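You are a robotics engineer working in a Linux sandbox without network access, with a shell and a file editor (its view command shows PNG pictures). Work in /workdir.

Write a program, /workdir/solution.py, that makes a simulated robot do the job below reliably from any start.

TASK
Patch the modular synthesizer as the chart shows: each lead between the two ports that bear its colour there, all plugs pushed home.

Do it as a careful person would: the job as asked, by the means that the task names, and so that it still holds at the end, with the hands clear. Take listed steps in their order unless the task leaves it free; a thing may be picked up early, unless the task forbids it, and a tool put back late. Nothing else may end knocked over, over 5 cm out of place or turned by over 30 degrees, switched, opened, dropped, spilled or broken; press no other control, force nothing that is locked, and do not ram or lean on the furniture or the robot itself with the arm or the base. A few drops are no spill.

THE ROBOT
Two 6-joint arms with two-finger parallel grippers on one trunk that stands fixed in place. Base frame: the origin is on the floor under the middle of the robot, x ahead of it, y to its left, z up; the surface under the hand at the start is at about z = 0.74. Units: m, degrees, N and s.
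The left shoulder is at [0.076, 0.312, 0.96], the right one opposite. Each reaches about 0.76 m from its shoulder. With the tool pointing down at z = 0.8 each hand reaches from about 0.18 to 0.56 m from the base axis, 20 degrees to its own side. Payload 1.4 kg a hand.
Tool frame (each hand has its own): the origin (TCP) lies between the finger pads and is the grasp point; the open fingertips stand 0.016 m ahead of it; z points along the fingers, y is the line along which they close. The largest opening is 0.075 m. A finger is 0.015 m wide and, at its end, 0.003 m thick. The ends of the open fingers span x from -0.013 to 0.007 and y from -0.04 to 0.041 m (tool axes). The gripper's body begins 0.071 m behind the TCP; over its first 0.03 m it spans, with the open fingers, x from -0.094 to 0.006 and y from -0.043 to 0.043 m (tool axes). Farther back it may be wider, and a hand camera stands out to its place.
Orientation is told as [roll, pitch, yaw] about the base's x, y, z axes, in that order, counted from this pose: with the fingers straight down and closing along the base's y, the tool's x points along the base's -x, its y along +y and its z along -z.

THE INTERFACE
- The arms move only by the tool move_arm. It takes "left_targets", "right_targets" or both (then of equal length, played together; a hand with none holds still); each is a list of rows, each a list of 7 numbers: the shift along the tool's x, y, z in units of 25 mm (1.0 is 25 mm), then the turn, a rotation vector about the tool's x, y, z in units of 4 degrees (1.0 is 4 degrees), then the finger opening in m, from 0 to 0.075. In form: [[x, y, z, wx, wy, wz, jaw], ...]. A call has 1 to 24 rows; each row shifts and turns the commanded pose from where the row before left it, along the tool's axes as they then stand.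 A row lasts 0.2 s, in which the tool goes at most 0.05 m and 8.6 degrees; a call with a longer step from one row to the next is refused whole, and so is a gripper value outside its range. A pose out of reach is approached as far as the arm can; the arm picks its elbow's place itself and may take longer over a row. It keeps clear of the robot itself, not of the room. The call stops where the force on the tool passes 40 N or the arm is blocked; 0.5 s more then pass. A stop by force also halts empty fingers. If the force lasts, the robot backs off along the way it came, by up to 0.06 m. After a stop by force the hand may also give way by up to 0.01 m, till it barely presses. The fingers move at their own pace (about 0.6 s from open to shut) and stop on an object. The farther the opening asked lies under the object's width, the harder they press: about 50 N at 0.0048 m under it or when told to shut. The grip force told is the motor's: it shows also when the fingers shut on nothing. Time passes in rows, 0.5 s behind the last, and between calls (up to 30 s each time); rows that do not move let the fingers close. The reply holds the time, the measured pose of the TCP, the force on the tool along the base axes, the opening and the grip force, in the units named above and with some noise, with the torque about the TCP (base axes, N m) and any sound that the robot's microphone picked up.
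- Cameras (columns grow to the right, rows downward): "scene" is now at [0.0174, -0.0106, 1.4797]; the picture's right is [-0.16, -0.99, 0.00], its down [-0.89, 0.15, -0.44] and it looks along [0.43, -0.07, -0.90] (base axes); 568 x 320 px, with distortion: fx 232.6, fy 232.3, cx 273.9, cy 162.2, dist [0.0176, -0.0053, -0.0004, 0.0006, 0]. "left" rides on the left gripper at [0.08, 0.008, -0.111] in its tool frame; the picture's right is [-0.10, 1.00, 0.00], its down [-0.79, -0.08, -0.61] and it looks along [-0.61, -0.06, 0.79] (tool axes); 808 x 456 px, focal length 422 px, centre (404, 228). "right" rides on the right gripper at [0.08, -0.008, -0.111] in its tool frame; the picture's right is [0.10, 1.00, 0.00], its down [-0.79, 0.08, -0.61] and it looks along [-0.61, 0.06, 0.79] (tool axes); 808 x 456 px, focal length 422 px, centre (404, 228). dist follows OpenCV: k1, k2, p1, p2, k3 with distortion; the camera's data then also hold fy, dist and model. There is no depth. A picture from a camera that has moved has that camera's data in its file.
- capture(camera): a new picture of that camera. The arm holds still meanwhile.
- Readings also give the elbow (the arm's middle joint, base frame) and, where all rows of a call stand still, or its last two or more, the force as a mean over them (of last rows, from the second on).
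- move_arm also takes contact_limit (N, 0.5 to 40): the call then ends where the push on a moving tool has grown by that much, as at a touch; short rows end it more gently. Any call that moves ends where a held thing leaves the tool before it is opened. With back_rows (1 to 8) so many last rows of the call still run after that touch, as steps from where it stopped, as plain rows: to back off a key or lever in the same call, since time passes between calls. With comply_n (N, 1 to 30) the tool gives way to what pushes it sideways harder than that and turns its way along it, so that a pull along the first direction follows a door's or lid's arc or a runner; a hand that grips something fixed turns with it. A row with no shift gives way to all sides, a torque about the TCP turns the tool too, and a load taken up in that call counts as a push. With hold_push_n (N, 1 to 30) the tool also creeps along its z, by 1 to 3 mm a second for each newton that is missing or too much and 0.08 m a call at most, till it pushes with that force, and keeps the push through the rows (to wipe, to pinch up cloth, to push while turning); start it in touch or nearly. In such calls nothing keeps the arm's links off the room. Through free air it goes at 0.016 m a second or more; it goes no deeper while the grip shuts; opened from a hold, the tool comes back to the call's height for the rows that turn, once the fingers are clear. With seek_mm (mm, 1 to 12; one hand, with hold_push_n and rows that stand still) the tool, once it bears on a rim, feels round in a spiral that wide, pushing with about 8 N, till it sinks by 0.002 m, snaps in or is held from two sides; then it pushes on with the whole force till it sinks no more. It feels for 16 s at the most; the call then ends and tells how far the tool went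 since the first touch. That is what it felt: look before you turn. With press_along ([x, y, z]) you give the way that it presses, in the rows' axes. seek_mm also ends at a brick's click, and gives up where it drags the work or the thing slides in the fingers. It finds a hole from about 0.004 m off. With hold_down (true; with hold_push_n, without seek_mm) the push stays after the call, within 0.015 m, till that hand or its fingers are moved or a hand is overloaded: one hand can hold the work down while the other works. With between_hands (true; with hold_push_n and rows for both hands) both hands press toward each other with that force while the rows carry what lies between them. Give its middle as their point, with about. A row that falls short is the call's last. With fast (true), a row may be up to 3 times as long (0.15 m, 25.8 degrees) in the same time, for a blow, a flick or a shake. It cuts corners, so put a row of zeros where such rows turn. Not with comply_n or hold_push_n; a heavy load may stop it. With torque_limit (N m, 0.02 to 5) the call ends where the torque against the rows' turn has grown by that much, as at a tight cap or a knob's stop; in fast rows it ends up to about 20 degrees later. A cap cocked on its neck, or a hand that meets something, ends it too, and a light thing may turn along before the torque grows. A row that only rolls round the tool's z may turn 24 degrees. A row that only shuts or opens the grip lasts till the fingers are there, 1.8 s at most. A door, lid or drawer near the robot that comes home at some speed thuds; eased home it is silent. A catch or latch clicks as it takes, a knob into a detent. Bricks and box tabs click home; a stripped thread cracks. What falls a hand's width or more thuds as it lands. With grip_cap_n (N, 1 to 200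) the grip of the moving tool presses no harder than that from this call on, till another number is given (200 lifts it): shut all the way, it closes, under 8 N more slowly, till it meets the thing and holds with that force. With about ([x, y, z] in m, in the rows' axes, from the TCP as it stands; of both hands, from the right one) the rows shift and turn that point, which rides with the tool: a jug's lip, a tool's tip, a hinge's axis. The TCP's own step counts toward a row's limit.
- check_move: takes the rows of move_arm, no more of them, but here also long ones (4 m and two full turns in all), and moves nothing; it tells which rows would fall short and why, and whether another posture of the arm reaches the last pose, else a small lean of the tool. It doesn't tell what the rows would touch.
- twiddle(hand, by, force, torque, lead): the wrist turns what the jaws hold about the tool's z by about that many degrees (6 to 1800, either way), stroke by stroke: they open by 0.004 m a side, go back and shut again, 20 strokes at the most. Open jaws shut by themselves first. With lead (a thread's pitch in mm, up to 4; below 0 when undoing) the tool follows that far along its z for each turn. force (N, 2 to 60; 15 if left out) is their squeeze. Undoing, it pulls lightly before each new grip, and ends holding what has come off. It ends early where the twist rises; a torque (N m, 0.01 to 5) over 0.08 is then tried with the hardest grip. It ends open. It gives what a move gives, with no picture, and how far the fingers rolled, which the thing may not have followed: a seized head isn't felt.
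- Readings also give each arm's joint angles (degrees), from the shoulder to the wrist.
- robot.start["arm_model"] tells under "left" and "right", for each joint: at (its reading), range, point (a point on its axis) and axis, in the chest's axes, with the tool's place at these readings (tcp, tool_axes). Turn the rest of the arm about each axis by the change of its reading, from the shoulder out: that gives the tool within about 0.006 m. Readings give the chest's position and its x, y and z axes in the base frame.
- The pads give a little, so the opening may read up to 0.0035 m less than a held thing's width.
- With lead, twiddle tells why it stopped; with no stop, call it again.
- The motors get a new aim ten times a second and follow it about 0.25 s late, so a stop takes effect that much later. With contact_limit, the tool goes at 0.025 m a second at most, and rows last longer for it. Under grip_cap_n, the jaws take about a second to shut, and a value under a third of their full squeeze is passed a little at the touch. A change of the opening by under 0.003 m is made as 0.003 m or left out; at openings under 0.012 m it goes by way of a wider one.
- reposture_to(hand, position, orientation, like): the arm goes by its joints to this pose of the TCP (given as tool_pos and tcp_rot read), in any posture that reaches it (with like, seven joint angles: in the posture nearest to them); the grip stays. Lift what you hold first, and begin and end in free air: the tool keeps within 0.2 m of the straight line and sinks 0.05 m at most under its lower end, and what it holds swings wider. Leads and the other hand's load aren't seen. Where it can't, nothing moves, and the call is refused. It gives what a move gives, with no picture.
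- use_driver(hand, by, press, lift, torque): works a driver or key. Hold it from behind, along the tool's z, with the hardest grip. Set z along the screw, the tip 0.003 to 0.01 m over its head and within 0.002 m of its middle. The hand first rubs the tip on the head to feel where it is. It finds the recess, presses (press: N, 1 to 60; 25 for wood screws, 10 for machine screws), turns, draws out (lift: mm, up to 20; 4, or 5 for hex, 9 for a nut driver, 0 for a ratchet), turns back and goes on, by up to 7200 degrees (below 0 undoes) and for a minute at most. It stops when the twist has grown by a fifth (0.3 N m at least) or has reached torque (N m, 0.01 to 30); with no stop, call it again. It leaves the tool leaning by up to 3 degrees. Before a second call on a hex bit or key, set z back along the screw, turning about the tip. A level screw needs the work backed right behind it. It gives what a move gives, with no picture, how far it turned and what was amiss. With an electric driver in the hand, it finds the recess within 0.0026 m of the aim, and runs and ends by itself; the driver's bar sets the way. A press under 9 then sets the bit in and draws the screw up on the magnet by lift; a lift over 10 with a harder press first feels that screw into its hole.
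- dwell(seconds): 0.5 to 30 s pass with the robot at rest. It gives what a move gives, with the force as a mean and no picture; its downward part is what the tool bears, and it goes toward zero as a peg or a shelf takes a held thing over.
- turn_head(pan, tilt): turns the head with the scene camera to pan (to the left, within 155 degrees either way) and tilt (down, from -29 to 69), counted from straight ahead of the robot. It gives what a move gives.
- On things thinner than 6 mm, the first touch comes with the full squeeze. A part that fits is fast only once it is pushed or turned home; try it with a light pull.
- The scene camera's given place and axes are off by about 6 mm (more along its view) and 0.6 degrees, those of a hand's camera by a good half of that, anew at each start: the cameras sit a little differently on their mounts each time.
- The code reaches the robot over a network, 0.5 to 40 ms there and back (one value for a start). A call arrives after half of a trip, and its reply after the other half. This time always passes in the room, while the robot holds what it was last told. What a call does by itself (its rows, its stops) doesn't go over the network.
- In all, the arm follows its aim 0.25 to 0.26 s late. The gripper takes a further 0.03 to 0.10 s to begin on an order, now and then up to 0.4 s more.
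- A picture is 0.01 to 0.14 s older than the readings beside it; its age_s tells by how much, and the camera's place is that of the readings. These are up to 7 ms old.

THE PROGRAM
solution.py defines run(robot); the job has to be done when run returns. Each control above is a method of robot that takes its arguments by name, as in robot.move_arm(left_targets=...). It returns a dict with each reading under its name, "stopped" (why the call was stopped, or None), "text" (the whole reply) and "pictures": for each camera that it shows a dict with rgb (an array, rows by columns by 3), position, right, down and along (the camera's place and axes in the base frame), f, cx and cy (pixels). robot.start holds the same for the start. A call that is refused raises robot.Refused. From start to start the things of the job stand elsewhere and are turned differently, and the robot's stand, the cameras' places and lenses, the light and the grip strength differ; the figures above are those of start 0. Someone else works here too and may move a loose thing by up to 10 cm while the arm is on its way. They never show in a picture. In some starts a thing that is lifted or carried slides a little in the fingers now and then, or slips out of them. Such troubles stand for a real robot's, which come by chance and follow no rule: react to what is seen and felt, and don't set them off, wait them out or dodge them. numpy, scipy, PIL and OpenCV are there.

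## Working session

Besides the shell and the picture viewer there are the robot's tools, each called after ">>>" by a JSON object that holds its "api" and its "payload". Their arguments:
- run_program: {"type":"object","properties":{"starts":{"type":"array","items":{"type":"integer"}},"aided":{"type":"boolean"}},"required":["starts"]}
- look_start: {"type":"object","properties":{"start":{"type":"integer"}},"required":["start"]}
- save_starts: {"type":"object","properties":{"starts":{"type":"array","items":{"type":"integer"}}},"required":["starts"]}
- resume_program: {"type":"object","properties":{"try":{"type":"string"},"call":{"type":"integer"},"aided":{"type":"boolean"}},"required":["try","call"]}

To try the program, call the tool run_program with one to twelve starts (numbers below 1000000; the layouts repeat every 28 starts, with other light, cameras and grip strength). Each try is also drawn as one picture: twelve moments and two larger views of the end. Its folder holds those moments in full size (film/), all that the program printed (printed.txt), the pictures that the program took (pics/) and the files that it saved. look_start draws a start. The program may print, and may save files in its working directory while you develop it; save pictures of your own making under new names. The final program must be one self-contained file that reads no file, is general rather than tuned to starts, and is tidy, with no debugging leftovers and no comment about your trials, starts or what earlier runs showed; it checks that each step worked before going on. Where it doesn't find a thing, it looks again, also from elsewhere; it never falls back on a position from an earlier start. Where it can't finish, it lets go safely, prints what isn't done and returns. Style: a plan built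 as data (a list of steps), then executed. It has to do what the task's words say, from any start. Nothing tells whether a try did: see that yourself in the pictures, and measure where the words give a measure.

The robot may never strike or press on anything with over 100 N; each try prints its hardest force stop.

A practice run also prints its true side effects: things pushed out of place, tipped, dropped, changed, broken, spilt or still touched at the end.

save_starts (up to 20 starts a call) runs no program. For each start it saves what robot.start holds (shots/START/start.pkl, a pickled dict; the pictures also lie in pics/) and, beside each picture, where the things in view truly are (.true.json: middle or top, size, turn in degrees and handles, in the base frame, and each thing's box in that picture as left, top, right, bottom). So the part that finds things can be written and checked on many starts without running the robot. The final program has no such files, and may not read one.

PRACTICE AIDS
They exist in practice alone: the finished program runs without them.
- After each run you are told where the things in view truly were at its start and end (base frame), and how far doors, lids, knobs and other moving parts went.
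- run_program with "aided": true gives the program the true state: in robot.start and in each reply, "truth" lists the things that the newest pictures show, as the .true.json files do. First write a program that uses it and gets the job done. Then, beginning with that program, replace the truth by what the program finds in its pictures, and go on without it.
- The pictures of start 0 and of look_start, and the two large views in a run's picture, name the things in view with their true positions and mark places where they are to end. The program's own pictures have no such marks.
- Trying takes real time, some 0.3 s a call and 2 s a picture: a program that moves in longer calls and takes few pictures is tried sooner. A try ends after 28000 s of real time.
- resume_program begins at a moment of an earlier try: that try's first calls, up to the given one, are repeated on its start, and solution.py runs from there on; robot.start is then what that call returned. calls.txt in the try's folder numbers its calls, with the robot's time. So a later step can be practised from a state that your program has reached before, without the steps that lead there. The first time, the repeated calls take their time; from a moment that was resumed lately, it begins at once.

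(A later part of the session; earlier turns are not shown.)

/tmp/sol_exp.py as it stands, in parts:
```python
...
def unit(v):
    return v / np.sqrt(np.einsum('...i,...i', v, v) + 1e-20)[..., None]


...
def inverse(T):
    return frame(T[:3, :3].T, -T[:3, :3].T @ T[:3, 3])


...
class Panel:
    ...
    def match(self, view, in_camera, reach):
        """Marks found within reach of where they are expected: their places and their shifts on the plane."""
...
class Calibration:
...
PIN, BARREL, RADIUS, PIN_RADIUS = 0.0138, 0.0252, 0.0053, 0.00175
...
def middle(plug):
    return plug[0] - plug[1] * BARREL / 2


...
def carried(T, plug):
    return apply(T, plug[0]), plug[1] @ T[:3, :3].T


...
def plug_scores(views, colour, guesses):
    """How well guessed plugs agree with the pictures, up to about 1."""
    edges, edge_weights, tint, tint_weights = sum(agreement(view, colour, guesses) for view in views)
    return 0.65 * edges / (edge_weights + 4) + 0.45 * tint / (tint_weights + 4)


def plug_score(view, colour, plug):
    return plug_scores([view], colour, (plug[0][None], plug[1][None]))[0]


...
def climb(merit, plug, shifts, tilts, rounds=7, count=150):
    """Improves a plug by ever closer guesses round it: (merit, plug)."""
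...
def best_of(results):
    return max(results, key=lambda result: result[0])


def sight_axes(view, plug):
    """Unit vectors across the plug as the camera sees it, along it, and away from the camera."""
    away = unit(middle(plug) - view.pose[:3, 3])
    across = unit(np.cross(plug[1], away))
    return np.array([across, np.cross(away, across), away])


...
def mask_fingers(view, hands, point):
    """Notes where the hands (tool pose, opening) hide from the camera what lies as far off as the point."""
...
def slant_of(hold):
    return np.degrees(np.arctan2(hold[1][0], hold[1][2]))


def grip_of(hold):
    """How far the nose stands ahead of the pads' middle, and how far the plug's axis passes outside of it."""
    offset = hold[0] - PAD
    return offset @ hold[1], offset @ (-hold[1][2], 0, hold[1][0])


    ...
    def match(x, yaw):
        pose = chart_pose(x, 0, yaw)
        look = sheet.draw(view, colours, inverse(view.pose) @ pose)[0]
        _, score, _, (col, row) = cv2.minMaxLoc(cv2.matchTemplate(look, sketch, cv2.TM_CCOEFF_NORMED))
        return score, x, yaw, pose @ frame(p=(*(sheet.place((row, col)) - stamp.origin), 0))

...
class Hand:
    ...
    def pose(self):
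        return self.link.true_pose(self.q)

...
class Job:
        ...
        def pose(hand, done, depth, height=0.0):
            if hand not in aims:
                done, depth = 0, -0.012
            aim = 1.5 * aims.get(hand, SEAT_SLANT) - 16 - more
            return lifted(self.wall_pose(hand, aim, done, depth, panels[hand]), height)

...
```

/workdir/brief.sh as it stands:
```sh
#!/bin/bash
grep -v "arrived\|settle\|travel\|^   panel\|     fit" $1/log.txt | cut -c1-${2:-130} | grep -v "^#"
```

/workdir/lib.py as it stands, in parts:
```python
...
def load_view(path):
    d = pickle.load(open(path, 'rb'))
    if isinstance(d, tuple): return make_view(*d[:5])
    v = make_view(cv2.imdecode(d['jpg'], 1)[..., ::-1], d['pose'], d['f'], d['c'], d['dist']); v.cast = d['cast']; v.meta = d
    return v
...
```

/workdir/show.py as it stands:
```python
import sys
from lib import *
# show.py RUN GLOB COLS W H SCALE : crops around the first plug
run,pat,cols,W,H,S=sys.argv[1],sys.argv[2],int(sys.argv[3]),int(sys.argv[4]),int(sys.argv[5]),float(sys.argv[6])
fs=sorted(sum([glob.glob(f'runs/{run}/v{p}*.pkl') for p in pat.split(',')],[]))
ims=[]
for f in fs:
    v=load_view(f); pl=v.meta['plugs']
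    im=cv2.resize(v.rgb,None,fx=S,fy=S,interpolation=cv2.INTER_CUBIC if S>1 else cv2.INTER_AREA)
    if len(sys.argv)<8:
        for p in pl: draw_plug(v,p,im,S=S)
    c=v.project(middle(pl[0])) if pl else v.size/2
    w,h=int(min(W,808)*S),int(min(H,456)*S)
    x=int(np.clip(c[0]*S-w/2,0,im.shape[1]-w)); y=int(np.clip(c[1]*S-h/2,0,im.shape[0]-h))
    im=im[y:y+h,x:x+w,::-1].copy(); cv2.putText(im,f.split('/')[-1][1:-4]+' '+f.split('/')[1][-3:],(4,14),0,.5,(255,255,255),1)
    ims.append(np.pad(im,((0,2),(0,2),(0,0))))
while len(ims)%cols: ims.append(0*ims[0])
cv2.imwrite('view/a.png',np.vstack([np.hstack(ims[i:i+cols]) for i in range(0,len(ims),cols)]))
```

View /workdir/view/a.png

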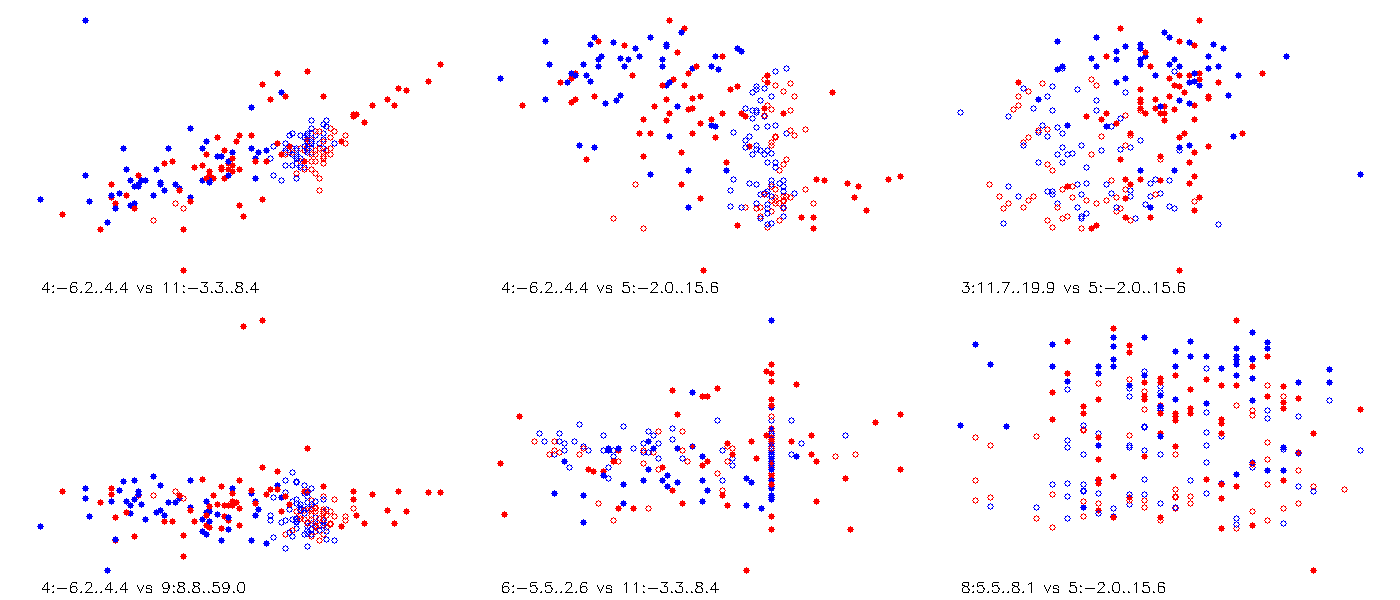

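```bash
cd /workdir && cat > t52.py <<'EOF'
import numpy as np
np.set_printoptions(precision=1,suppress=True,linewidth=200)
r=np.load('/tmp/sw.npy'); c=r[(r[:,1]==1)&(r[:,9]<45)]
print('hand caught slant0 ahead0 out0 short z0 z1 grip | slant ahead out start')
for lo,hi in ((-7,-4.5),(-4.5,-3.5),(-3.5,-2.5),(-2.5,-1.5),(-1.5,-0.7),(-0.7,0.3),(0.3,1.5),(1.5,5)):
    k=c[(c[:,4]>=lo)&(c[:,4]<hi)]; print((lo,hi),len(k),'L',int((k[:,0]==0).sum()),'mean',k[:,[2,3,5,9,10,11]].mean(0),'min',k[:,[9,10,11]].min(0),'max',k[:,[9,10,11]].max(0))
for h in (0,1): print(h,np.percentile(c[c[:,0]==h,4],[0,10,25,50,75,90,100]))
print(c[(c[:,4]>-0.8)&(c[:,4]<1.5)])
EOF
python3 t52.py; grep -h -B0 "caught\|======= \(red\|oran\|yell\|gree\|blue\|purp\|whit\)\|hold" runs/059_start5999{84,87,89,90}/log.txt | awk '/=====/{c=$2} /caught/{s=$0; n=0; getline a; getline b; print c, s, "|", substr(a,8,60), "|", substr(b,8,60)}' | sed 's/\[[^]]*\] \([0-9.]* \[\)/\1/g; s/True//g; s/tilt[^|]*//g' | head -40
```

```text
hand caught slant0 ahead0 out0 short z0 z1 grip | slant ahead out start
(-7, -4.5) 6 L 2 mean [60.3 15.2 11.5 22.  12.5  1.2] min [17.5 11.7 -1.4] max [25.1 13.8  8.4]
(-4.5, -3.5) 19 L 7 mean [61.4 16.2 11.1 21.2 13.9  0.3] min [ 8.8 11.9 -1.1] max [26.8 15.5  2.4]
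(-3.5, -2.5) 11 L 2 mean [60.8 16.3 12.2 21.5 14.2  1.1] min [18.5 11.3  0.2] max [27.5 15.9  2.4]
(-2.5, -1.5) 21 L 11 mean [62.9 16.2 10.4 20.1 14.6  0.9] min [11.5 12.1 -3.3] max [27.  18.5  3.3]
(-1.5, -0.7) 19 L 14 mean [62.7 15.8  9.2 21.  14.8  1.7] min [14.8 12.4 -0.3] max [26.7 15.9  3. ]
(-0.7, 0.3) 16 L 8 mean [62.7 15.2  9.2 22.8 15.1  3.1] min [14.2 13.1  1. ] max [29.3 16.4  5.9]
(0.3, 1.5) 6 L 6 mean [61.6 15.1  9.5 25.6 15.5  3.8] min [21.9 13.2  1.8] max [33.2 17.1  6. ]
(1.5, 5) 12 L 12 mean [64.2 15.6  3.8 21.6 18.   4.5] min [17.5 16.1  2.7] max [24.6 19.8  6.3]
0 [-5.6 -3.9 -2.  -1.1  0.7  2.6  4.4]
1 [-6.2 -4.3 -3.7 -2.7 -1.5 -0.5  0.2]
[[ 1.   1.  61.6 14.5 -0.6 12.3  0.   0.   6.1 14.8 15.   4.3 40. ]
 [ 0.   1.  61.8 16.2  0.1 10.9  0.   0.   7.6 28.6 15.9  5.9 40. ]
 [ 1.   1.  64.  13.7 -0.4 12.1  0.   0.   7.9 21.  13.1  2.2 40. ]
 [ 1.   1.  66.  15.4  0.1 13.6  0.   0.   7.3 25.8 15.5  2.6 41. ]
 [ 0.   1.  62.1 15.4 -0.1 10.7  0.   0.   7.  24.9 15.   4.7 41. ]
 [ 0.   1.  60.5 16.4  0.9 11.7  0.   0.   7.3 24.6 16.5  2.8 44. ]
 [ 1.   1.  64.9 15.5 -0.5 13.   0.   0.   7.  22.5 14.5  1.9 44. ]
 [ 0.   1.  63.8 15.7  0.8  9.4  0.   0.   7.6 24.6 15.8  1.8 45. ]
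 [ 0.   1.  61.2 15.8 -0.3  9.   0.5  2.2  6.8 29.3 15.9  5.4 51. ]
 [ 0.   1.  60.6 16.8  0.4  6.7 -1.6 -0.5  6.9 21.9 17.1  2.5 84. ]
 [ 1.   1.  64.2 14.7 -0.5  8.1 -0.5  0.5  5.8 19.7 13.9  1.  84. ]
 [ 0.   1.  63.4 14.7  1.3  9.  -1.4 -2.4  6.3 25.5 15.4  4.8 85. ]
 [ 0.   1.  61.3 12.9  0.9 11.2 -0.1  4.   6.8 33.2 13.2  6.  86. ]
 [ 0.   1.  61.7 16.4 -0.2  5.6 -3.2 -3.1  7.4 23.9 16.4  1.8 87. ]
 [ 0.   1.  65.4 14.5  0.1  1.1 -0.9 -0.8  7.4 24.9 15.4  2.6 88. ]
 [ 1.   1.  62.  14.9  0.2 13.4 -1.6  4.6  6.9 23.3 15.2  5.  89. ]
 [ 0.   1.  61.6 15.5  0.2  9.  -0.8  1.7  7.  20.6 15.4  2.1 89. ]
 [ 0.   1.  60.  14.3  0.3  8.8 -1.3  1.1  6.9 23.6 15.3  4.8 90. ]
 [ 0.   1.  60.  16.2 -0.5  7.3  0.9  3.1  6.4 22.1 16.1  1.8 90. ]
 [ 1.   1.  60.5 13.9 -0.6  8.2 -3.1 -1.2  5.5 24.2 13.8  2.4 91. ]
 [ 1.   1.  65.2 15.4 -0.2  5.  -3.3 -1.3  7.6 14.2 15.4  2.3 91. ]
 [ 0.   1.  60.5 14.6 -0.6  8.6 -0.1  2.2  7.2 24.8 14.4  3.  93. ]]
red    caught 0.56 63.6 [15.5 -2.2] |  |  left  56.0 [13.   0.7] 
orange    caught 0.59 60.7 [12.4 -1. ] |  | ht 0.6 63.9 [16.6 -3.8]
yellow    caught 0.66 62.8 [16.8 -0.9] |  |  left  60.6 [16.8  0.4] 
green    caught 0.61 63.2 [15.7 -3.3] |  |  left  61.6 [15.7 -1.8] 
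blue    caught 0.6 61.7 [14.9 -2.5] |  |  left  56.5 [13.9  0.7] 
purple    caught 0.64 63.1 [15.9 -1.6] |  |  left  64.4 [16.5 -2.4] 
white    caught 0.62 62.4 [15.5  1.9] |  |  left  63.6 [15.6  1.8] 
red    caught 0.57 63.0 [17.1 -3.2] |  |  left  56.1 [13.2  1.3] 
orange    caught 0.53 64.7 [15.4 -1.1] |  |  left  56.9 [16.5  1.3] 
yellow    caught 0.6 63.8 [16.3 -2.2] |  |  left  60.0 [16.1 -1.3] 
green    caught 0.57 63.0 [16.5 -0.8] |  |  left  61.7 [16.4 -0.2] 
blue    caught 0.54 59.7 [16.1 -4.1] |  |  left  57.3 [15.2  1.2] 
purple    caught 0.54 62.6 [15.4 -1. ] |  |  left  65.5 [15.8 -2.4] 
white    caught 0.67 62.9 [16.1 -0.1] |  |  left  64.8 [15.8  2.4] 
red    caught 0.53 61.6 [15.4 -3.2] |  |  left  56.3 [15.1  1. ] 
orange    caught 0.56 61.6 [15.1 -0.9] |  |  left  55.5 [14.9  1. ] 
yellow    caught 0.66 64.2 [15.5 -0.8] |  |  left  61.6 [15.5  0.2] 
green    caught 0.63 65.8 [16.4 -2.4] |  |  left  59.5 [16.2 -2.7] 
blue    caught 0.54 62.5 [15.1 -0.7] |  |  left  56.2 [14.4  0.8] 
purple    caught 0.59 61.7 [16. -4.] |  |  left  64.1 [16.3 -2.2] 
white    caught 0.71 60.2 [16.5  0.1] |  |  left  63.4 [16.5  3.5] 
red    caught 0.54 64.5 [16.2 -4.7] |  |  left  56.3 [14.  1.] 
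orange    caught 0.52 62.7 [14.5 -1.3] |  |  left  55.9 [13.7  0.3] 
yellow    caught 0.65 64.7 [14.3 -1.5] |  |  left  60.0 [14.3  0.3] 
green    caught 0.64 65.3 [16.3 -0.7] |  |  left  60.0 [16.2 -0.5] 
blue    caught 0.56 63.6 [17.5 -5.5] |  |  left  56.6 [14.5  1.1] 
purple    caught 0.62 62.2 [15.8 -4.6] |  |  left  64.4 [16.  -0.9] 
white    caught 0.67 63.7 [14.6  0.4] |  |  left  63.3 [14.4  2.1] 
```

```bash
cd /workdir && ./brief.sh runs/059_start599986 130 | awk '/======= white/{p=1} p' | grep -v "plug yellow\|plug green" | head -50; python3 show.py 059_start599986 '07[0-9]*hang*,07[0-9]*caught*' 4 808 456 0.45 raw
```

```text
======= white
   plug white 0.74 [ 0.3344 -0.3461  0.7514] [-0.01  1.    0.05] 
   plug white 0.41 [ 0.3203 -0.3543  0.7513] [-0.11 -0.99 -0.06] 
   plug white 0.74 [ 0.3343 -0.3477  0.7523] [0.   1.   0.06] 
   plug white 0.52 [ 0.3491 -0.4353  0.7514] [1.   0.05 0.04] 
   plug white 0.42 [ 0.3166 -0.3673  0.7532] [-0.29 -0.96 -0.03] 
   plug white 0.41 [ 0.2224 -0.4849  0.7513] [-0.29 -0.96 -0.01] 
   plug white 0.72 [ 0.3348 -0.3474  0.7547] [0.02 1.   0.07] 
   plug white 0.41 [ 0.3436 -0.3647  0.7528] [-0.99 -0.13 -0.03] 
CHECKPOINT picked 740
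   hanging 0.36 [-31.1  -3.1 -48.8] [-0.03 -0.01 -1.  ] [ 23.8 -22.2 100.8] 
   hanging 0.38 [-31.   -3.5 -48.9] [-0.04 -0.01 -1.  ] [ 23.7 -22.3 101.3] 
   hanging 0.38 [-31.3  -2.6 -48.6] [-0.03 -0.03 -1.  ] [ 23.9 -22.1 100. ] 
TROUBLE the hanging plug is not to be seen
CHECKPOINT trouble 746
   hanging 0.31 [-7.1 30.4 -2.9] [ 0.06  0.09 -0.99] [-4.9 15.2 66.4] 
   hanging 0.38 [-66.6 -45.5 -54. ] [-0.07  0.2  -0.98] [ 34.5 -80.4 101.9] 
   hanging 0.38 [-65.6 -47.8 -54.4] [-0.05  0.14 -0.99] [ 34.  -81.  103.4] 
TROUBLE the hanging plug is not to be seen
CHECKPOINT trouble 753
   hanging 0.37 [-49.7 -41.5  27.5] [-0.03  0.15 -0.99] [-63.  -62.3 102.3] 
   hanging 0.47 [  1.4  74.9 -32.7] [ 0.02  0.02 -1.  ] [35.6 19.  41. ] 
   hanging 0.42 [  7.4  59.5 -37.4] [-0.05  0.15 -0.99] [31.6 20.9 59.4] 
   hanging 0.33 [ 19.6   9.2 -11.1] [ 0.01 -0.03 -1.  ] [-11.   19.9  41.7] 
   hanging 0.44 [-42.5  10.9   3.8] [ 0.03 -0.07 -1.  ] [-15.1 -39.6  17.9] 
   hanging 0.3 [13.4 -5.6  6.8] [-0.02  0.03 -1.  ] [-18.1  12.9   9.3] 
TROUBLE the hanging plug is not to be seen
CHECKPOINT trouble 766
   hanging 0.42 [-50.8  55.5 -31.6] [ 0.01  0.02 -1.  ] [ 42.5 -16.2  37.8] 
   hanging 0.4 [-30.1   8.6 -45.8] [-0.05  0.26 -0.97] [ 32.1 -22.3  92.7] 
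   hanging 0.4 [-27.7   1.4 -48.1] [-0.1   0.23 -0.97] [ 30.8 -23.  100.4] 
   hanging 0.33 [-23.8   4.5  -9.2] [-0.14  0.18 -0.97] [ -3.6 -17.6  31.9] 
   hanging 0.35 [-25.    8.6  -5.8] [-0.16  0.24 -0.96] [ -4.9 -16.7  27.3] 
TROUBLE the hanging plug is not to be seen
CHECKPOINT trouble 776
   plug white 0.7 [ 0.3741 -0.3213  0.7519] [-0.49  0.87  0.08] 
   plug white 0.43 [ 0.2458 -0.2903  0.7524] [ 0.14  0.99 -0.01] 
   plug white 0.42 [ 0.2896 -0.5053  0.753 ] [-0.62 -0.79 -0.  ] 
   plug white 0.7 [ 0.3739 -0.3214  0.753 ] [-0.5   0.86  0.09] 
   plug white 0.41 [ 0.414  -0.3113  0.7521] [0.1  0.99 0.03] 
   plug white 0.4 [ 0.3978 -0.3162  0.7515] [-0.63 -0.78  0.02] 
   plug white 0.71 [ 0.3742 -0.3216  0.7556] [-0.49  0.87 -0.06] 
TROUBLE the fingers did not close on the plug
CHECKPOINT trouble 799
```

View /workdir/view/a.png

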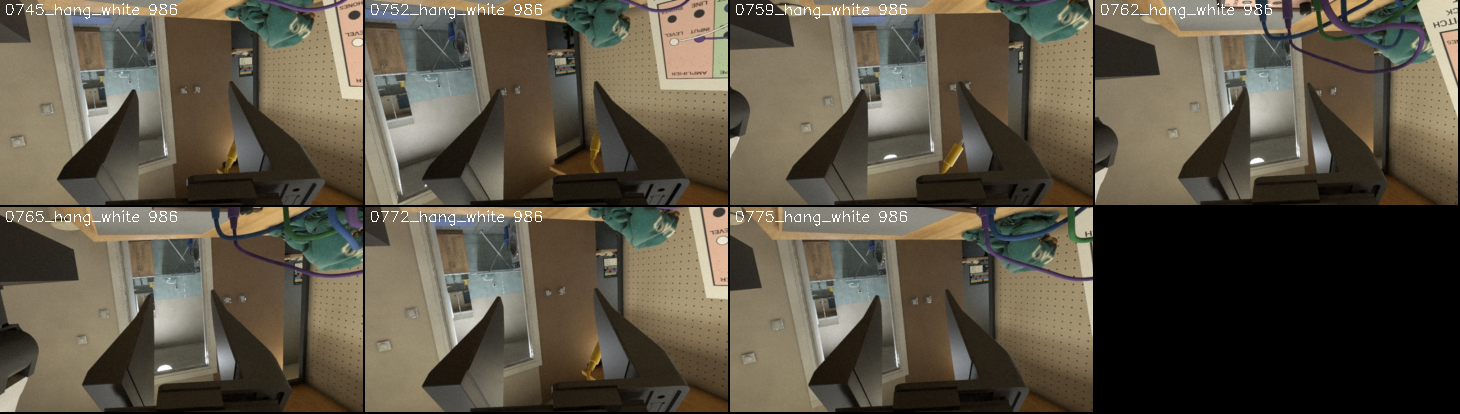

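```bash
cd /workdir && cat > t53.py <<'EOF'
from lib import *
import sys, time
def free_fit(view, colour, plug):
    axes = sight_axes(view, plug)
    def merit(g): return plug_scores([view], colour, g)
    out = []
    for a in (-45, -25, 0, 25, 45):
        way = unit(plug[1] * np.cos(np.radians(a)) + axes[2] * np.sin(np.radians(a)))
        c = middle(plug); eye = view.pose[:3, 3]
        start = (eye + (c - eye) * (1 - 0.1 * abs(a) / 45) + way * BARREL / 2, way)
        ax = sight_axes(view, start)
        out.append(climb(merit, start, ax * [[0.001], [0.0015], [0.008]], ax * [[0.05], [0], [0.15]], 9))
    return out
fs = sorted(glob.glob(sys.argv[1]))[int(sys.argv[2]):int(sys.argv[3])]
for f in fs:
    v = load_view(f); colour = f.split('_')[-1][:-4].strip('+'); plug = v.meta['plugs'][0]
    mask_fingers(v, [min(v.meta['tools'], key=lambda t: np.linalg.norm(t[0][:3,3]-plug[0]))], middle(plug))
    tool = min(v.meta['tools'], key=lambda t: np.linalg.norm(t[0][:3,3]-plug[0]))[0]
    s0 = plug_score(v, colour, plug); res = free_fit(v, colour, plug)
    h = carried(inverse(tool), best_of(res)[1])
    print(f[-22:], round(s0, 2), round(slant_of(carried(inverse(tool), plug))), [f'{s:.2f}@{slant_of(carried(inverse(tool), p)):.0f}' for s, p in res], np.round(np.array(grip_of(h)) * 1000, 1))
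EOF
python3 t53.py 'runs/059_start599986/v0[23]*_[hc]a[nu]g*yellow.pkl' 0 26; echo; python3 t53.py 'runs/059_start599990/v0*_[hc]a[nu]g*.pkl' 0 30
```

```text
/v0217_hang_yellow.pkl 0.74 71 ['0.66@105', '0.73@79', '0.74@71', '0.72@53', '0.66@28'] [22.2 90.4]
/v0220_hang_yellow.pkl 0.67 68 ['0.60@103', '0.63@87', '0.67@71', '0.61@33', '0.60@19'] [ 8.4 46.8]
/v0223_hang_yellow.pkl 0.65 63 ['0.60@91', '0.62@83', '0.65@63', '0.59@52', '0.57@15'] [17.9  6.1]
/v0226_hang_yellow.pkl 0.67 64 ['0.63@91', '0.68@68', '0.68@67', '0.62@42', '0.59@28'] [16.3 -0.6]
0231_caught_yellow.pkl 0.57 62 ['0.50@83', '0.52@73', '0.58@62', '0.50@29', '0.50@26'] [13.1  0.6]
/v0263_hang_yellow.pkl 0.61 77 ['0.64@105', '0.64@105', '0.62@81', '0.67@12', '0.67@12'] [58.7 42.2]
/v0266_hang_yellow.pkl 0.6 86 ['0.62@111', '0.62@100', '0.62@101', '0.61@88', '0.67@16'] [41.8 20.6]
/v0269_hang_yellow.pkl 0.55 73 ['0.61@101', '0.61@97', '0.61@95', '0.67@15', '0.68@17'] [ 12.2 -10.1]
0273_caught_yellow.pkl 0.41 63 ['0.48@91', '0.48@92', '0.48@77', '0.56@15', '0.57@13'] [  3.7 -15.1]
/v0284_hang_yellow.pkl 0.68 73 ['0.67@78', '0.68@76', '0.68@74', '0.67@23', '0.68@24'] [-56.3  43.3]
/v0287_hang_yellow.pkl 0.59 71 ['0.58@78', '0.58@77', '0.59@70', '0.58@39', '0.58@42'] [-20.7  66. ]
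/v0290_hang_yellow.pkl 0.33 80 ['0.45@123', '0.33@87', '0.33@85', '0.34@24', '0.33@6'] [24.4  9.9]
/v0297_hang_yellow.pkl 0.66 97 ['0.65@105', '0.67@100', '0.66@101', '0.66@103', '0.67@15'] [53.1 45.4]
/v0300_hang_yellow.pkl 0.59 87 ['0.63@110', '0.63@110', '0.60@97', '0.65@23', '0.65@21'] [56.2 40.5]
/v0303_hang_yellow.pkl 0.58 77 ['0.62@103', '0.62@102', '0.59@79', '0.66@24', '0.66@22'] [23.  -2.9]
0307_caught_yellow.pkl 0.37 64 ['0.44@105', '0.44@95', '0.44@71', '0.57@21', '0.57@21'] [12.6 -4.8]
/v0318_hang_yellow.pkl 0.71 85 ['0.71@88', '0.71@89', '0.71@86', '0.69@81', '0.75@11'] [39.  56.8]
/v0321_hang_yellow.pkl 0.58 83 ['0.59@102', '0.60@89', '0.60@90', '0.69@17', '0.69@17'] [29.5  0.6]
/v0324_hang_yellow.pkl 0.6 41 ['0.61@94', '0.61@92', '0.67@18', '0.67@18', '0.67@17'] [  9.  -16.2]
0329_caught_yellow.pkl 0.48 42 ['0.53@79', '0.53@78', '0.61@23', '0.62@18', '0.62@16'] [  9.1 -10.8]
/v0340_hang_yellow.pkl 0.7 85 ['0.70@85', '0.70@87', '0.70@84', '0.70@80', '0.74@17'] [39.4 77.4]
/v0343_hang_yellow.pkl 0.59 83 ['0.59@102', '0.60@99', '0.60@85', '0.59@83', '0.69@17'] [26.4 -2.4]
/v0346_hang_yellow.pkl 0.58 78 ['0.59@104', '0.60@92', '0.60@93', '0.63@28', '0.67@21'] [17.4 -8.8]
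0351_caught_yellow.pkl 0.4 68 ['0.51@93', '0.54@78', '0.56@41', '0.61@20', '0.57@16'] [12.8 -6.7]
/v0362_hang_yellow.pkl 0.72 73 ['0.70@80', '0.72@75', '0.72@75', '0.72@22', '0.72@23'] [26.7 73.9]
/v0365_hang_yellow.pkl 0.58 81 ['0.59@101', '0.60@96', '0.60@97', '0.66@20', '0.66@19'] [33.1  0.8]

990/v0057_hang_red.pkl 0.72 62 ['0.55@106', '0.72@68', '0.72@62', '0.70@60', '0.68@55'] [30.9 99.4]
990/v0060_hang_red.pkl 0.7 62 ['0.64@92', '0.69@76', '0.70@62', '0.67@51', '0.64@28'] [13.8 47. ]
990/v0063_hang_red.pkl 0.72 61 ['0.67@80', '0.67@80', '0.72@61', '0.68@51', '0.64@34'] [15.6  1.9]
0/v0067_caught_red.pkl 0.57 65 ['0.47@94', '0.57@63', '0.57@63', '0.56@60', '0.50@27'] [16.1 -5.5]
/v0132_hang_orange.pkl 0.75 64 ['0.72@87', '0.76@78', '0.75@64', '0.75@56', '0.66@41'] [18.6 87.4]
/v0135_hang_orange.pkl 0.66 62 ['0.62@78', '0.66@62', '0.66@61', '0.64@56', '0.55@37'] [11.3 52.9]
/v0138_hang_orange.pkl 0.65 63 ['0.60@93', '0.62@83', '0.65@64', '0.62@54', '0.56@35'] [12.9  6.4]
/v0141_hang_orange.pkl 0.65 64 ['0.60@84', '0.66@66', '0.66@67', '0.65@65', '0.53@25'] [15.6 -0.4]
0147_caught_orange.pkl 0.51 63 ['0.42@97', '0.51@62', '0.51@63', '0.52@58', '0.45@34'] [14.3 -3.4]
/v0213_hang_yellow.pkl 0.79 60 ['0.79@80', '0.79@80', '0.80@54', '0.73@40', '0.71@34'] [49.2 87.4]
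/v0216_hang_yellow.pkl 0.73 64 ['0.65@91', '0.73@66', '0.73@65', '0.66@21', '0.65@20'] [13.8 48.3]
/v0219_hang_yellow.pkl 0.73 64 ['0.69@82', '0.69@80', '0.73@64', '0.68@55', '0.63@22'] [18.3  5.6]
/v0222_hang_yellow.pkl 0.72 64 ['0.64@87', '0.66@81', '0.72@64', '0.66@49', '0.62@22'] [18.1 -3.5]
0228_caught_yellow.pkl 0.65 65 ['0.60@76', '0.60@77', '0.65@64', '0.65@64', '0.56@52'] [14.4 -2.2]
0/v0291_hang_green.pkl 0.75 62 ['0.70@90', '0.75@72', '0.75@62', '0.73@55', '0.64@35'] [ 46.6 105.4]
0/v0294_hang_green.pkl 0.77 63 ['0.69@88', '0.68@92', '0.77@63', '0.69@45', '0.65@25'] [15.7 45. ]
0/v0297_hang_green.pkl 0.78 65 ['0.66@88', '0.72@78', '0.78@65', '0.73@55', '0.65@29'] [19.1  1.9]
v0301_caught_green.pkl 0.64 65 ['0.56@81', '0.59@74', '0.64@65', '0.62@51', '0.56@36'] [16.3 -0.7]
90/v0360_hang_blue.pkl 0.7 60 ['0.68@83', '0.68@82', '0.71@58', '0.71@58', '0.58@38'] [46.2 84.2]
90/v0363_hang_blue.pkl 0.71 65 ['0.64@93', '0.71@68', '0.71@65', '0.64@35', '0.64@33'] [10.1 55.7]
90/v0366_hang_blue.pkl 0.67 64 ['0.57@91', '0.67@68', '0.67@66', '0.59@41', '0.53@20'] [18.8  1.7]
/v0370_caught_blue.pkl 0.6 64 ['0.47@83', '0.59@63', '0.60@63', '0.59@67', '0.48@39'] [17.4 -5.5]
/v0430_hang_purple.pkl 0.73 66 ['0.70@79', '0.72@71', '0.73@66', '0.73@67', '0.65@25'] [24.  95.1]
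/v0433_hang_purple.pkl 0.78 62 ['0.68@89', '0.78@64', '0.78@62', '0.67@35', '0.65@25'] [16.1 42.5]
/v0436_hang_purple.pkl 0.76 63 ['0.69@81', '0.72@69', '0.76@63', '0.67@40', '0.66@36'] [16.9  2.5]
0441_caught_purple.pkl 0.63 62 ['0.57@74', '0.61@67', '0.64@62', '0.61@55', '0.54@39'] [15.8 -4.5]
0/v0501_hang_white.pkl 0.85 72 ['0.76@96', '0.77@94', '0.85@72', '0.77@46', '0.75@36'] [22.1 87.9]
0/v0504_hang_white.pkl 0.76 63 ['0.65@89', '0.74@73', '0.77@64', '0.77@66', '0.63@28'] [13.3 45.5]
0/v0507_hang_white.pkl 0.63 65 ['0.44@102', '0.58@82', '0.63@65', '0.57@54', '0.54@33'] [18.8  6.9]
0/v0510_hang_white.pkl 0.62 64 ['0.45@100', '0.52@88', '0.62@64', '0.56@54', '0.50@27'] [19.1 -1.9]
```

```bash
cd /workdir && cat > t54.py <<'EOF'
import glob,re,sys,numpy as np,collections
np.set_printoptions(precision=1,suppress=True,linewidth=200)
R=collections.defaultdict(list)
for d in sorted(sum((glob.glob(f'runs/{p}*') for p in sys.argv[1:]),[])):
    c=None; first=True
    for l in open(d+'/log.txt'):
        if l.startswith('======='): col=l.split()[1]; first=True; c=None
        m=re.match(r'   caught \S+ (\S+) \[(.*?)\]',l)
        if m and first: c=(float(m[1]),*map(float,m[2].split()))
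        m=re.match(r'   hold (\w+) \S+ \[.*?\] (\S+) \[(.*?)\]',l)
        if m and c and first and (m[1]=='right')==(col in('red','orange','blue')):
            R[col].append((*c,float(m[2]),*map(float,m[3].split()))); first=False
for k,v in R.items(): v=np.array(v); print(k,len(v),v.mean(0),v.std(0),v[:,5].min(),v[:,5].max())
EOF
python3 t54.py 059 053 048 044; cat t42.py | head -40
```

```text
red 28 [63.1 15.7 -2.4 61.5 15.6 -2.8] [1.1 1.  1.3 2.5 1.  1.3] -5.0 0.1
orange 28 [63.9 15.7 -1.7 60.9 15.7 -2.2] [1.7 1.1 1.7 1.3 1.  1.7] -6.2 1.0
yellow 28 [63.8 15.6 -1.9 61.1 15.6 -0.8] [1.8 1.1 1.3 1.1 1.  1.3] -5.4 1.2
green 28 [62.8 15.9 -2.1 60.9 15.9 -1.4] [1.5 0.8 1.3 1.  0.7 1. ] -4.2 -0.1
blue 26 [63.1 15.7 -2.2 64.4 15.8 -2.2] [2.1 1.3 1.4 1.  1.4 1.5] -4.9 0.0
purple 26 [62.4 15.5 -2.4 64.4 15.9 -2.7] [0.9 0.8 1.5 1.3 0.7 1.3] -5.6 -0.9
white 26 [60.4 15.8 -0.1 58.6 15.5  2.1] [ 7.3  1.2  1.  29.6  1.1  1.6] -1.8 4.7
import glob,re,sys,numpy as np
np.set_printoptions(precision=2,suppress=True,linewidth=200)
rows=[]
for d in sorted(sum((glob.glob(f'runs/{p}*') for p in sys.argv[1:]),[])):
    cur=None
    for l in open(d+'/log.txt'):
        if l.startswith('====='): col=l.split()[1]
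        m=re.match(r'   hold (\w+) \S+ \[.*?\] (\S+) \[(.*?)\]',l)
        if m: hold=(m[1],float(m[2]),*map(float,m[3].split()))
        if l.startswith('   tip - port'):
            if cur and cur['n']: rows.append(cur)
            cur=dict(d=d[5:],col=col,hand=hold[0],slant=hold[1],ahead=hold[2],out=hold[3],n=0,snap=False,cord=0,F=None,seek=0,stops=0,nose=[])
        if cur:
            if l.startswith('   cord'): cur['cord']=int(l.split()[1])
            if 'hold_push_n' in l:
                if 'seek_mm' in l: cur['seek']=1
                else:
                    F=eval(re.search(r'F(\[.*?\])',l)[1]); cur['F']=cur['F'] or F
                    cur['pos']=eval(re.search(r'[LR] \d+ (\[.*?\])',l)[1])
                cur['n']+=1; cur['stops']+='the force on' in l
            m=re.match(r'   nose (\S+) (True|False)',l)
            if m: cur['nose'].append(float(m[1])); cur['snap']|=m[2]=='True'
    if cur and cur['n']: rows.append(cur)
print(len(rows))
for lo,hi in ((0,12),(12,18),(18,22),(22,26),(26,30),(30,45)):
    r=[x for x in rows if lo<=x['slant']<hi and x['cord']<80]
    if r: print(lo,hi,len(r),'first',np.mean([x['snap'] and x['n']-x['seek']<=1 for x in r]).round(2),'any',np.mean([x['snap'] for x in r]).round(2),'lat',np.mean([np.hypot(*x['F'][:2]) for x in r if x['F']]).round(1))
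for x in rows:
    if not x['snap'] or x['n']-x['seek']>1: print(x['d'],x['col'],x['hand'],x['slant'],x['out'],'cord',x['cord'],'seek',x['seek'],'stops',x['stops'],x['snap'],x['nose'],x['F'])
```

```bash
cd /workdir && python3 t42.py 059 053 048 044 | cut -c1-190
```

```text
387
0 12 2 first 1.0 any 1.0 lat 2.2
12 18 49 first 0.98 any 1.0 lat 4.3
18 22 104 first 0.97 any 0.98 lat 5.9
22 26 95 first 0.98 any 0.98 lat 7.3
26 30 87 first 0.9 any 0.93 lat 8.6
30 45 29 first 0.9 any 0.9 lat 10.0
048_start400001 green left 16.9 1.2 cord 0 seek 1 stops 0 True [4.0, 0.7, -5.5, -7.7] [-3.8, 3.0, 24.7]
048_start400001 white left 33.7 3.4 cord 0 seek 1 stops 3 False [3.5, -0.2, -6.5, -6.3, 0.9, -4.0, 1.4, 0.8, 2.9] [-8.8, 8.4, 26.3]
048_start400001 white left 27.3 4.3 cord 0 seek 0 stops 0 True [-1.4, -7.6, -7.8, -11.0, -10.4] [-4.3, 4.7, 24.8]
048_start400001 white right 22.9 -9.8 cord 0 seek 1 stops 0 False [15.7] None
048_start400001 white right 22.9 -10.0 cord 0 seek 1 stops 0 False [15.9] None
048_start500011 green left 29.7 -0.6 cord 198 seek 1 stops 6 False [4.6, 2.3, 4.1, 4.1, 3.9, 3.8, 3.8, 3.7, 0.2] [-2.9, 7.4, 24.3]
048_start500011 blue left 22.5 2.5 cord 194 seek 0 stops 0 False [0.5, -4.3, -4.2, -6.4, -6.3, -6.7, -6.1, -5.2] [-6.4, 6.3, 23.9]
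048_start500011 blue left 26.0 0.6 cord 246 seek 0 stops 0 True [0.7, -4.0, -3.4, -5.2, -4.9, -5.9] [-4.9, 5.1, 24.5]
048_start500011 white right 27.4 -5.4 cord 0 seek 1 stops 0 False [12.9] None
048_start500011 white right 28.9 -6.4 cord 0 seek 1 stops 0 False [15.5] None
048_start500011 white right 27.8 7.3 cord 0 seek 0 stops 7 False [2.1, -9.2, -9.2, -8.0, -7.6, -7.4, -7.2, -7.0] [-2.8, -2.6, 18.4]
048_start500011 white right 21.5 -3.2 cord 0 seek 0 stops 8 False [-11.3, -11.1, -10.9, -11.0, -10.9, -10.0, -9.5, -9.6] [0.7, -0.2, 6.4]
048_start500011 white right -10.5 10.3 cord 0 seek 0 stops 3 False [-13.1, -15.5, -12.6, -10.8, -13.3, -9.1, -9.1, -12.7] [-7.0, -5.6, 26.4]
048_start500011 white right 28.8 1.1 cord 0 seek 1 stops 6 False [4.9, 1.7, 3.1, 2.7, 2.6, 2.6, 2.5, 2.3, -1.7] [-9.0, -5.3, 24.7]
048_start500013 yellow right 26.4 0.6 cord 0 seek 0 stops 0 True [-0.4, -6.2] [-6.9, -5.9, 24.7]
048_start500013 green left 29.6 2.5 cord 152 seek 1 stops 6 False [3.6, 1.3, 3.0, 3.0, 3.0, 3.0, 2.9, 2.9, -0.1] [-5.3, 8.5, 25.0]
048_start500017 white left 27.3 0.9 cord 0 seek 1 stops 0 True [5.1, 0.9, -8.4] [-4.6, 4.9, 22.8]
048_start53019 green left 23.5 -9.1 cord 112 seek 1 stops 0 False [14.1] None
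048_start53019 green left 26.3 -8.9 cord 60 seek 1 stops 0 False [16.8] None
053_start500040 blue left 27.2 0.9 cord 0 seek 1 stops 0 False [12.2] None
053_start500045 white left 31.9 1.7 cord 0 seek 1 stops 0 False [11.5] None
053_start500045 white left 33.5 2.1 cord 0 seek 1 stops 0 False [12.0] None
059_start599984 white right 18.4 2.1 cord 0 seek 0 stops 0 True [-0.1, -6.2] [-4.5, -3.3, 23.3]
059_start599991 orange left 21.2 1.9 cord 0 seek 0 stops 0 False [0.2, -3.7, -4.4, -5.8, -6.1, -6.2, -6.0, -2.8] [-3.7, 3.7, 24.8]
059_start599991 orange left 24.7 1.5 cord 279 seek 1 stops 0 False [1.4, -1.4, -5.7, -5.9, -6.5, -6.4, -6.9, -6.5, -3.1] [-7.4, 6.8, 26.6]
059_start599991 orange left 28.6 -0.1 cord 333 seek 1 stops 0 False [2.9, 1.4, -1.1, -1.8, -2.8, -3.3, -4.5, -3.3, -0.9] [-9.0, 5.0, 26.1]
```

```bash
cd /workdir && ./brief.sh runs/059_start599991 150 | awk '/======= orange/{p=1} /======= yellow/{p=0} p' | grep -v "plug \(or\|ye\|gr\|bl\|pu\|wh\)\|short\|hanging" | head -90;  ./brief.sh runs/059_start599988 130 | awk '/======= white/{p=1} p' | head -30
```

```text
======= orange
CHECKPOINT picked 127
   caught 0.53 61.4 [14.3 -1.3]
CHECKPOINT taken 144
   hold left True [ 6.3 -0.2 20.1] 56.3 [13.1  1.1] tilt 44.9 
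   hold right True [ 8.4  0.2 18.4] 60.5 [13.9 -0.6] tilt 49.0 
CHECKPOINT wall 150
   hold left True [-1.1 -0.2 25.7] 20.6 [13.9  2.1] tilt 9.3 
   hold right True [-0.5  0.1 25.6] 24.2 [13.8  2.4] tilt 12.8 
CHECKPOINT turned 160
CHECKPOINT over 161
   hold left True [-0.8 -0.2 25.5] 21.2 [13.7  1.9] tilt 1.1 
   tip - port [-0.3 -0.3 10. ] [-0.01  0.02 -1.  ] heading -35 ahead 0.04
   nose 8.2 [-0.1  0.  -5.6]
   nose 0.2 False
   nose -3.7 False
   nose -4.4 False
   nose -5.8 False
   nose -6.1 False
   nose -6.2 False
   nose -6.0 False
   nose -2.8 False
CHECKPOINT over 179
   hold left True [-0.7 -0.2 22.8] 24.7 [11.2  1.5] tilt 4.0 
   tip - port [ 2.7  0.2 17.4] [-0.03  0.06 -1.  ] heading -50 ahead 0.04
   cord 279
   nose 12.2 [-0.3 -0.3 -1.6]
   nose 1.4 False
   nose -1.4 False
   nose -5.7 False
   nose -5.9 False
   nose -6.5 False
   nose -6.4 False
   nose -6.9 False
   nose -6.5 False
   nose -3.1 False
CHECKPOINT over 209
   PANEL MOVED [ 0.3515 -0.0437  0.789 ]
   hold left True [ 0.6 -0.1 20.2] 28.6 [ 9.4 -0.1] tilt 4.5 
   tip - port [ 0.7 -1.6 15.9] [-0.04  0.07 -1.  ] heading -65 ahead 0.02
   cord 333
   nose 11.6 [-1.7  0.3 -2.2]
   nose 2.9 False
   nose 1.4 False
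   nose -1.1 False
   nose -1.8 False
   nose -2.8 False
   nose -3.3 False
   nose -4.5 False
   nose -3.3 False
   nose -0.9 False
TROUBLE the plug does not go home
CHECKPOINT trouble 238
   hold left True [ 0.6  0.1 19.6] 30.2 [ 8.9 -0.2] tilt 17.7 
   hold right True [-0.3  0.  25.5] 24.7 [13.8  2.3] tilt 12.7 
   caught 0.53 61.3 [18.6  0.6]
CHECKPOINT taken 261
   hold left True [16.  -0.3 10.6] 83.2 [19.6 -3.8] tilt 71.1 
   hold right True [-0.3  0.1 25.5] 26.0 [13.8  2.6] tilt 14.0 
   caught 0.64 68.5 [21.2 -2. ]
   caught 0.61 67.6 [19.2  0.1]
CHECKPOINT taken 292
   hold left True [13.6 -0.2 19.4] 57.8 [18.8 -3.1] tilt 45.8 
   hold right True [-0.3  0.1 25.5] 25.4 [13.8  2.4] tilt 13.3 
CHECKPOINT wall 298
   hold left True [ 2.7 -0.2 27.3] 15.4 [16.5 -2.4] tilt 3.6 
   hold right True [-0.3  0.1 25.6] 25.1 [13.9  2.5] tilt 13.4 
CHECKPOINT turned 306
CHECKPOINT over 307
   hold left True [ 2.7 -0.  27.4] 15.3 [16.6 -2.4] tilt 0.5 
   tip - port [-1.6  0.5 14.1] [ 0.    0.01 -1.  ] heading -35 ahead 0.04
   cord 258
   nose 5.6 [ 0.2  0.  -8.2]
   nose -2.7 True
CHECKPOINT seated 329
CHECKPOINT over 330
   hold right True [-0.2  0.1 25.3] 25.8 [13.6  2.3] tilt 1.0 
   tip - port [-3.4 -0.  11.7] [-0.01 -0.01 -1.  ] heading 35 ahead 0.02
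   nose 5.5 [ 0.7 -0.3 -8.3]
   nose -2.6 True
CHECKPOINT seated 340
CHECKPOINT done 340
======= orange
======= white
   plug white 0.77 [ 0.3606 -0.3471  0.7527] [ 0.06  1.   -0.  ] 
   plug white 0.75 [ 0.3227 -0.3446  0.7541] [0.05 1.   0.01] 
   plug white 0.47 [ 0.2419 -0.2951  0.7516] [0.14 0.99 0.04] 
   plug white 0.46 [ 0.437  -0.5164  0.752 ] [ 0.66 -0.75 -0.03] 
   plug white 0.42 [ 0.2953 -0.5073  0.7519] [-0.57 -0.82 -0.06] 
   plug white 0.78 [ 0.3612 -0.3474  0.7535] [0.08 1.   0.06] 
   plug white 0.7 [ 0.3228 -0.3448  0.7521] [0.05 1.   0.03] 
   plug white 0.53 [ 0.3455 -0.4395  0.7548] [-0.98  0.17  0.07] 
   plug white 0.49 [ 0.3686 -0.4412  0.7533] [ 1.   -0.04  0.02] 
   plug white 0.75 [ 0.3613 -0.3477  0.7536] [0.04 1.   0.03] 
   plug white 0.7 [ 0.3236 -0.345   0.7548] [0.05 1.   0.04] 
   plug white 0.47 [ 0.3703 -0.408   0.7534] [-0.04 -1.    0.03] 
CHECKPOINT picked 511
   hanging 0.75 [-3.   9.4 -3.1] [-0.04  0.16 -0.99] [-20.1   1.6  83.5] 
   hanging 0.7 [-0.3 -2.3 -0.8] [ 0.03  0.03 -1.  ] [-24.1   0.8  41.8] 
   hanging 0.62 [ 0.2 -0.6 -0.1] [ 0.03  0.04 -1.  ] [-0.8  1.6  4.8] 
TROUBLE the fingers did not close on the plug
CHECKPOINT trouble 526
   hanging 0.72 [-6.6  7.5 -2.2] [-0.1   0.17 -0.98] [-16.9   2.   82.4] 
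   hanging 0.68 [ 2.7 -1.  -1.2] [-0.02  0.08 -1.  ] [-20.7   0.   42.4] 
   hanging 0.65 [ 1.7 -1.3 -0.5] [ 0.01  0.06 -1.  ] [0.6 0.3 6. ] 
   caught 0.4 63.8 [14.  5.]
   hanging 0.65 [-0.5  1.   0.1] [ 0.02  0.05 -1.  ] [ 0.   2.  -1.8] 
TROUBLE the fingers did not close on the plug
CHECKPOINT trouble 551
   hanging 0.58 [-0.1  9.3 -3.1] [-0.01  0.19 -0.98] [-13.8   0.1  86.1] 
   hanging 0.53 [ 0.4 -3.8 -1.5] [ 0.03 -0.   -1.  ] [-18.   -0.4  43.4] 
   hanging 0.56 [ 0.5 -2.2  0.1] [ 0.02  0.04 -1.  ] [ 2.4 -1.9  6.8] 
   hanging 0.56 [ 0.1 -0.5 -0.2] [ 0.03  0.02 -1.  ] [ 5.7 -2.   1.6] 
```

```bash
cd /workdir && python3 show.py 059_start599991 '01[6-9]*seat*,02*seat*,03[01]*seat*' 4 200 200 1.8 raw; grep -A14 "tip - port \[-0.3 -0.3 10" runs/059_start599991/log.txt | grep -v settle | cut -c1-260; cat t32.py
```

```text
   tip - port [-0.3 -0.3 10. ] [-0.01  0.02 -1.  ] heading -35 ahead 0.04
#165 move_arm t=215.3  L 1 [0.3929, 0.0814, 0.8312] F[1.8, -1.9, 1.8] w0.0097/52.8  
#166 move_arm t=216.1  L 1 [0.3929, 0.081, 0.8339] F[1.8, -2.3, -1.5] w0.0097/52.7  
#167 move_arm t=216.8  L 1 [0.3923, 0.0815, 0.8313] F[-1.8, 0.5, 1.8] w0.0097/53.0  
#168 move_arm t=217.5  L 1 [0.3927, 0.0816, 0.8297] F[-1.0, -0.4, 1.8] w0.0097/53.0  
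#169 move_arm t=219.6 {'contact_limit': 8} L 10 [0.3927, 0.0813, 0.8211] F[3.2, -2.4, -1.7] w0.0097/52.7 stopped in row 8 (left hand): the force on the tool changed by as much as was asked; the commanded pose now li 
   nose 8.2 [-0.1  0.  -5.6]
#170 move_arm t=221.7 {'hold_push_n': 24, 'about': [-0.0008297670153293666, -0.0002472234479729334, 0.02548156128439157]} L 8 [0.3915, 0.081, 0.8131] F[-3.7, 3.7, 24.8] w0.0097/53.1  
   nose 0.2 False
from lib import *
import sys
# top-down rectified panel views: one row per run, one column per lead (first 'before' view, both cameras alternate)
rows=[]
sheet=Sheet(-0.06,0.16,-0.18,0.18,0.0013)
for run in sys.argv[1:]:
    ims=[]
    for col in ('orange','yellow','green','blue','purple','white'):
        fs=sorted(glob.glob(f'runs/{run}/v*_before_{col}_left.pkl'))
        im=np.zeros(sheet.points.shape,np.uint8)
        if fs:
            v=load_view(fs[-1]); im,seen=sheet.draw(v,v.rgb,inverse(v.pose)@v.meta['panel']); im=im*seen[...,None]
        im=im[::-1,::-1,::-1].copy(); cv2.putText(im,run[-6:]+' pre '+col,(4,12),0,.4,(255,255,255),1)
        ims.append(np.pad(im,((0,2),(0,2),(0,0))))
    rows.append(np.hstack(ims))
cv2.imwrite('view/a.png',np.vstack(rows))
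```

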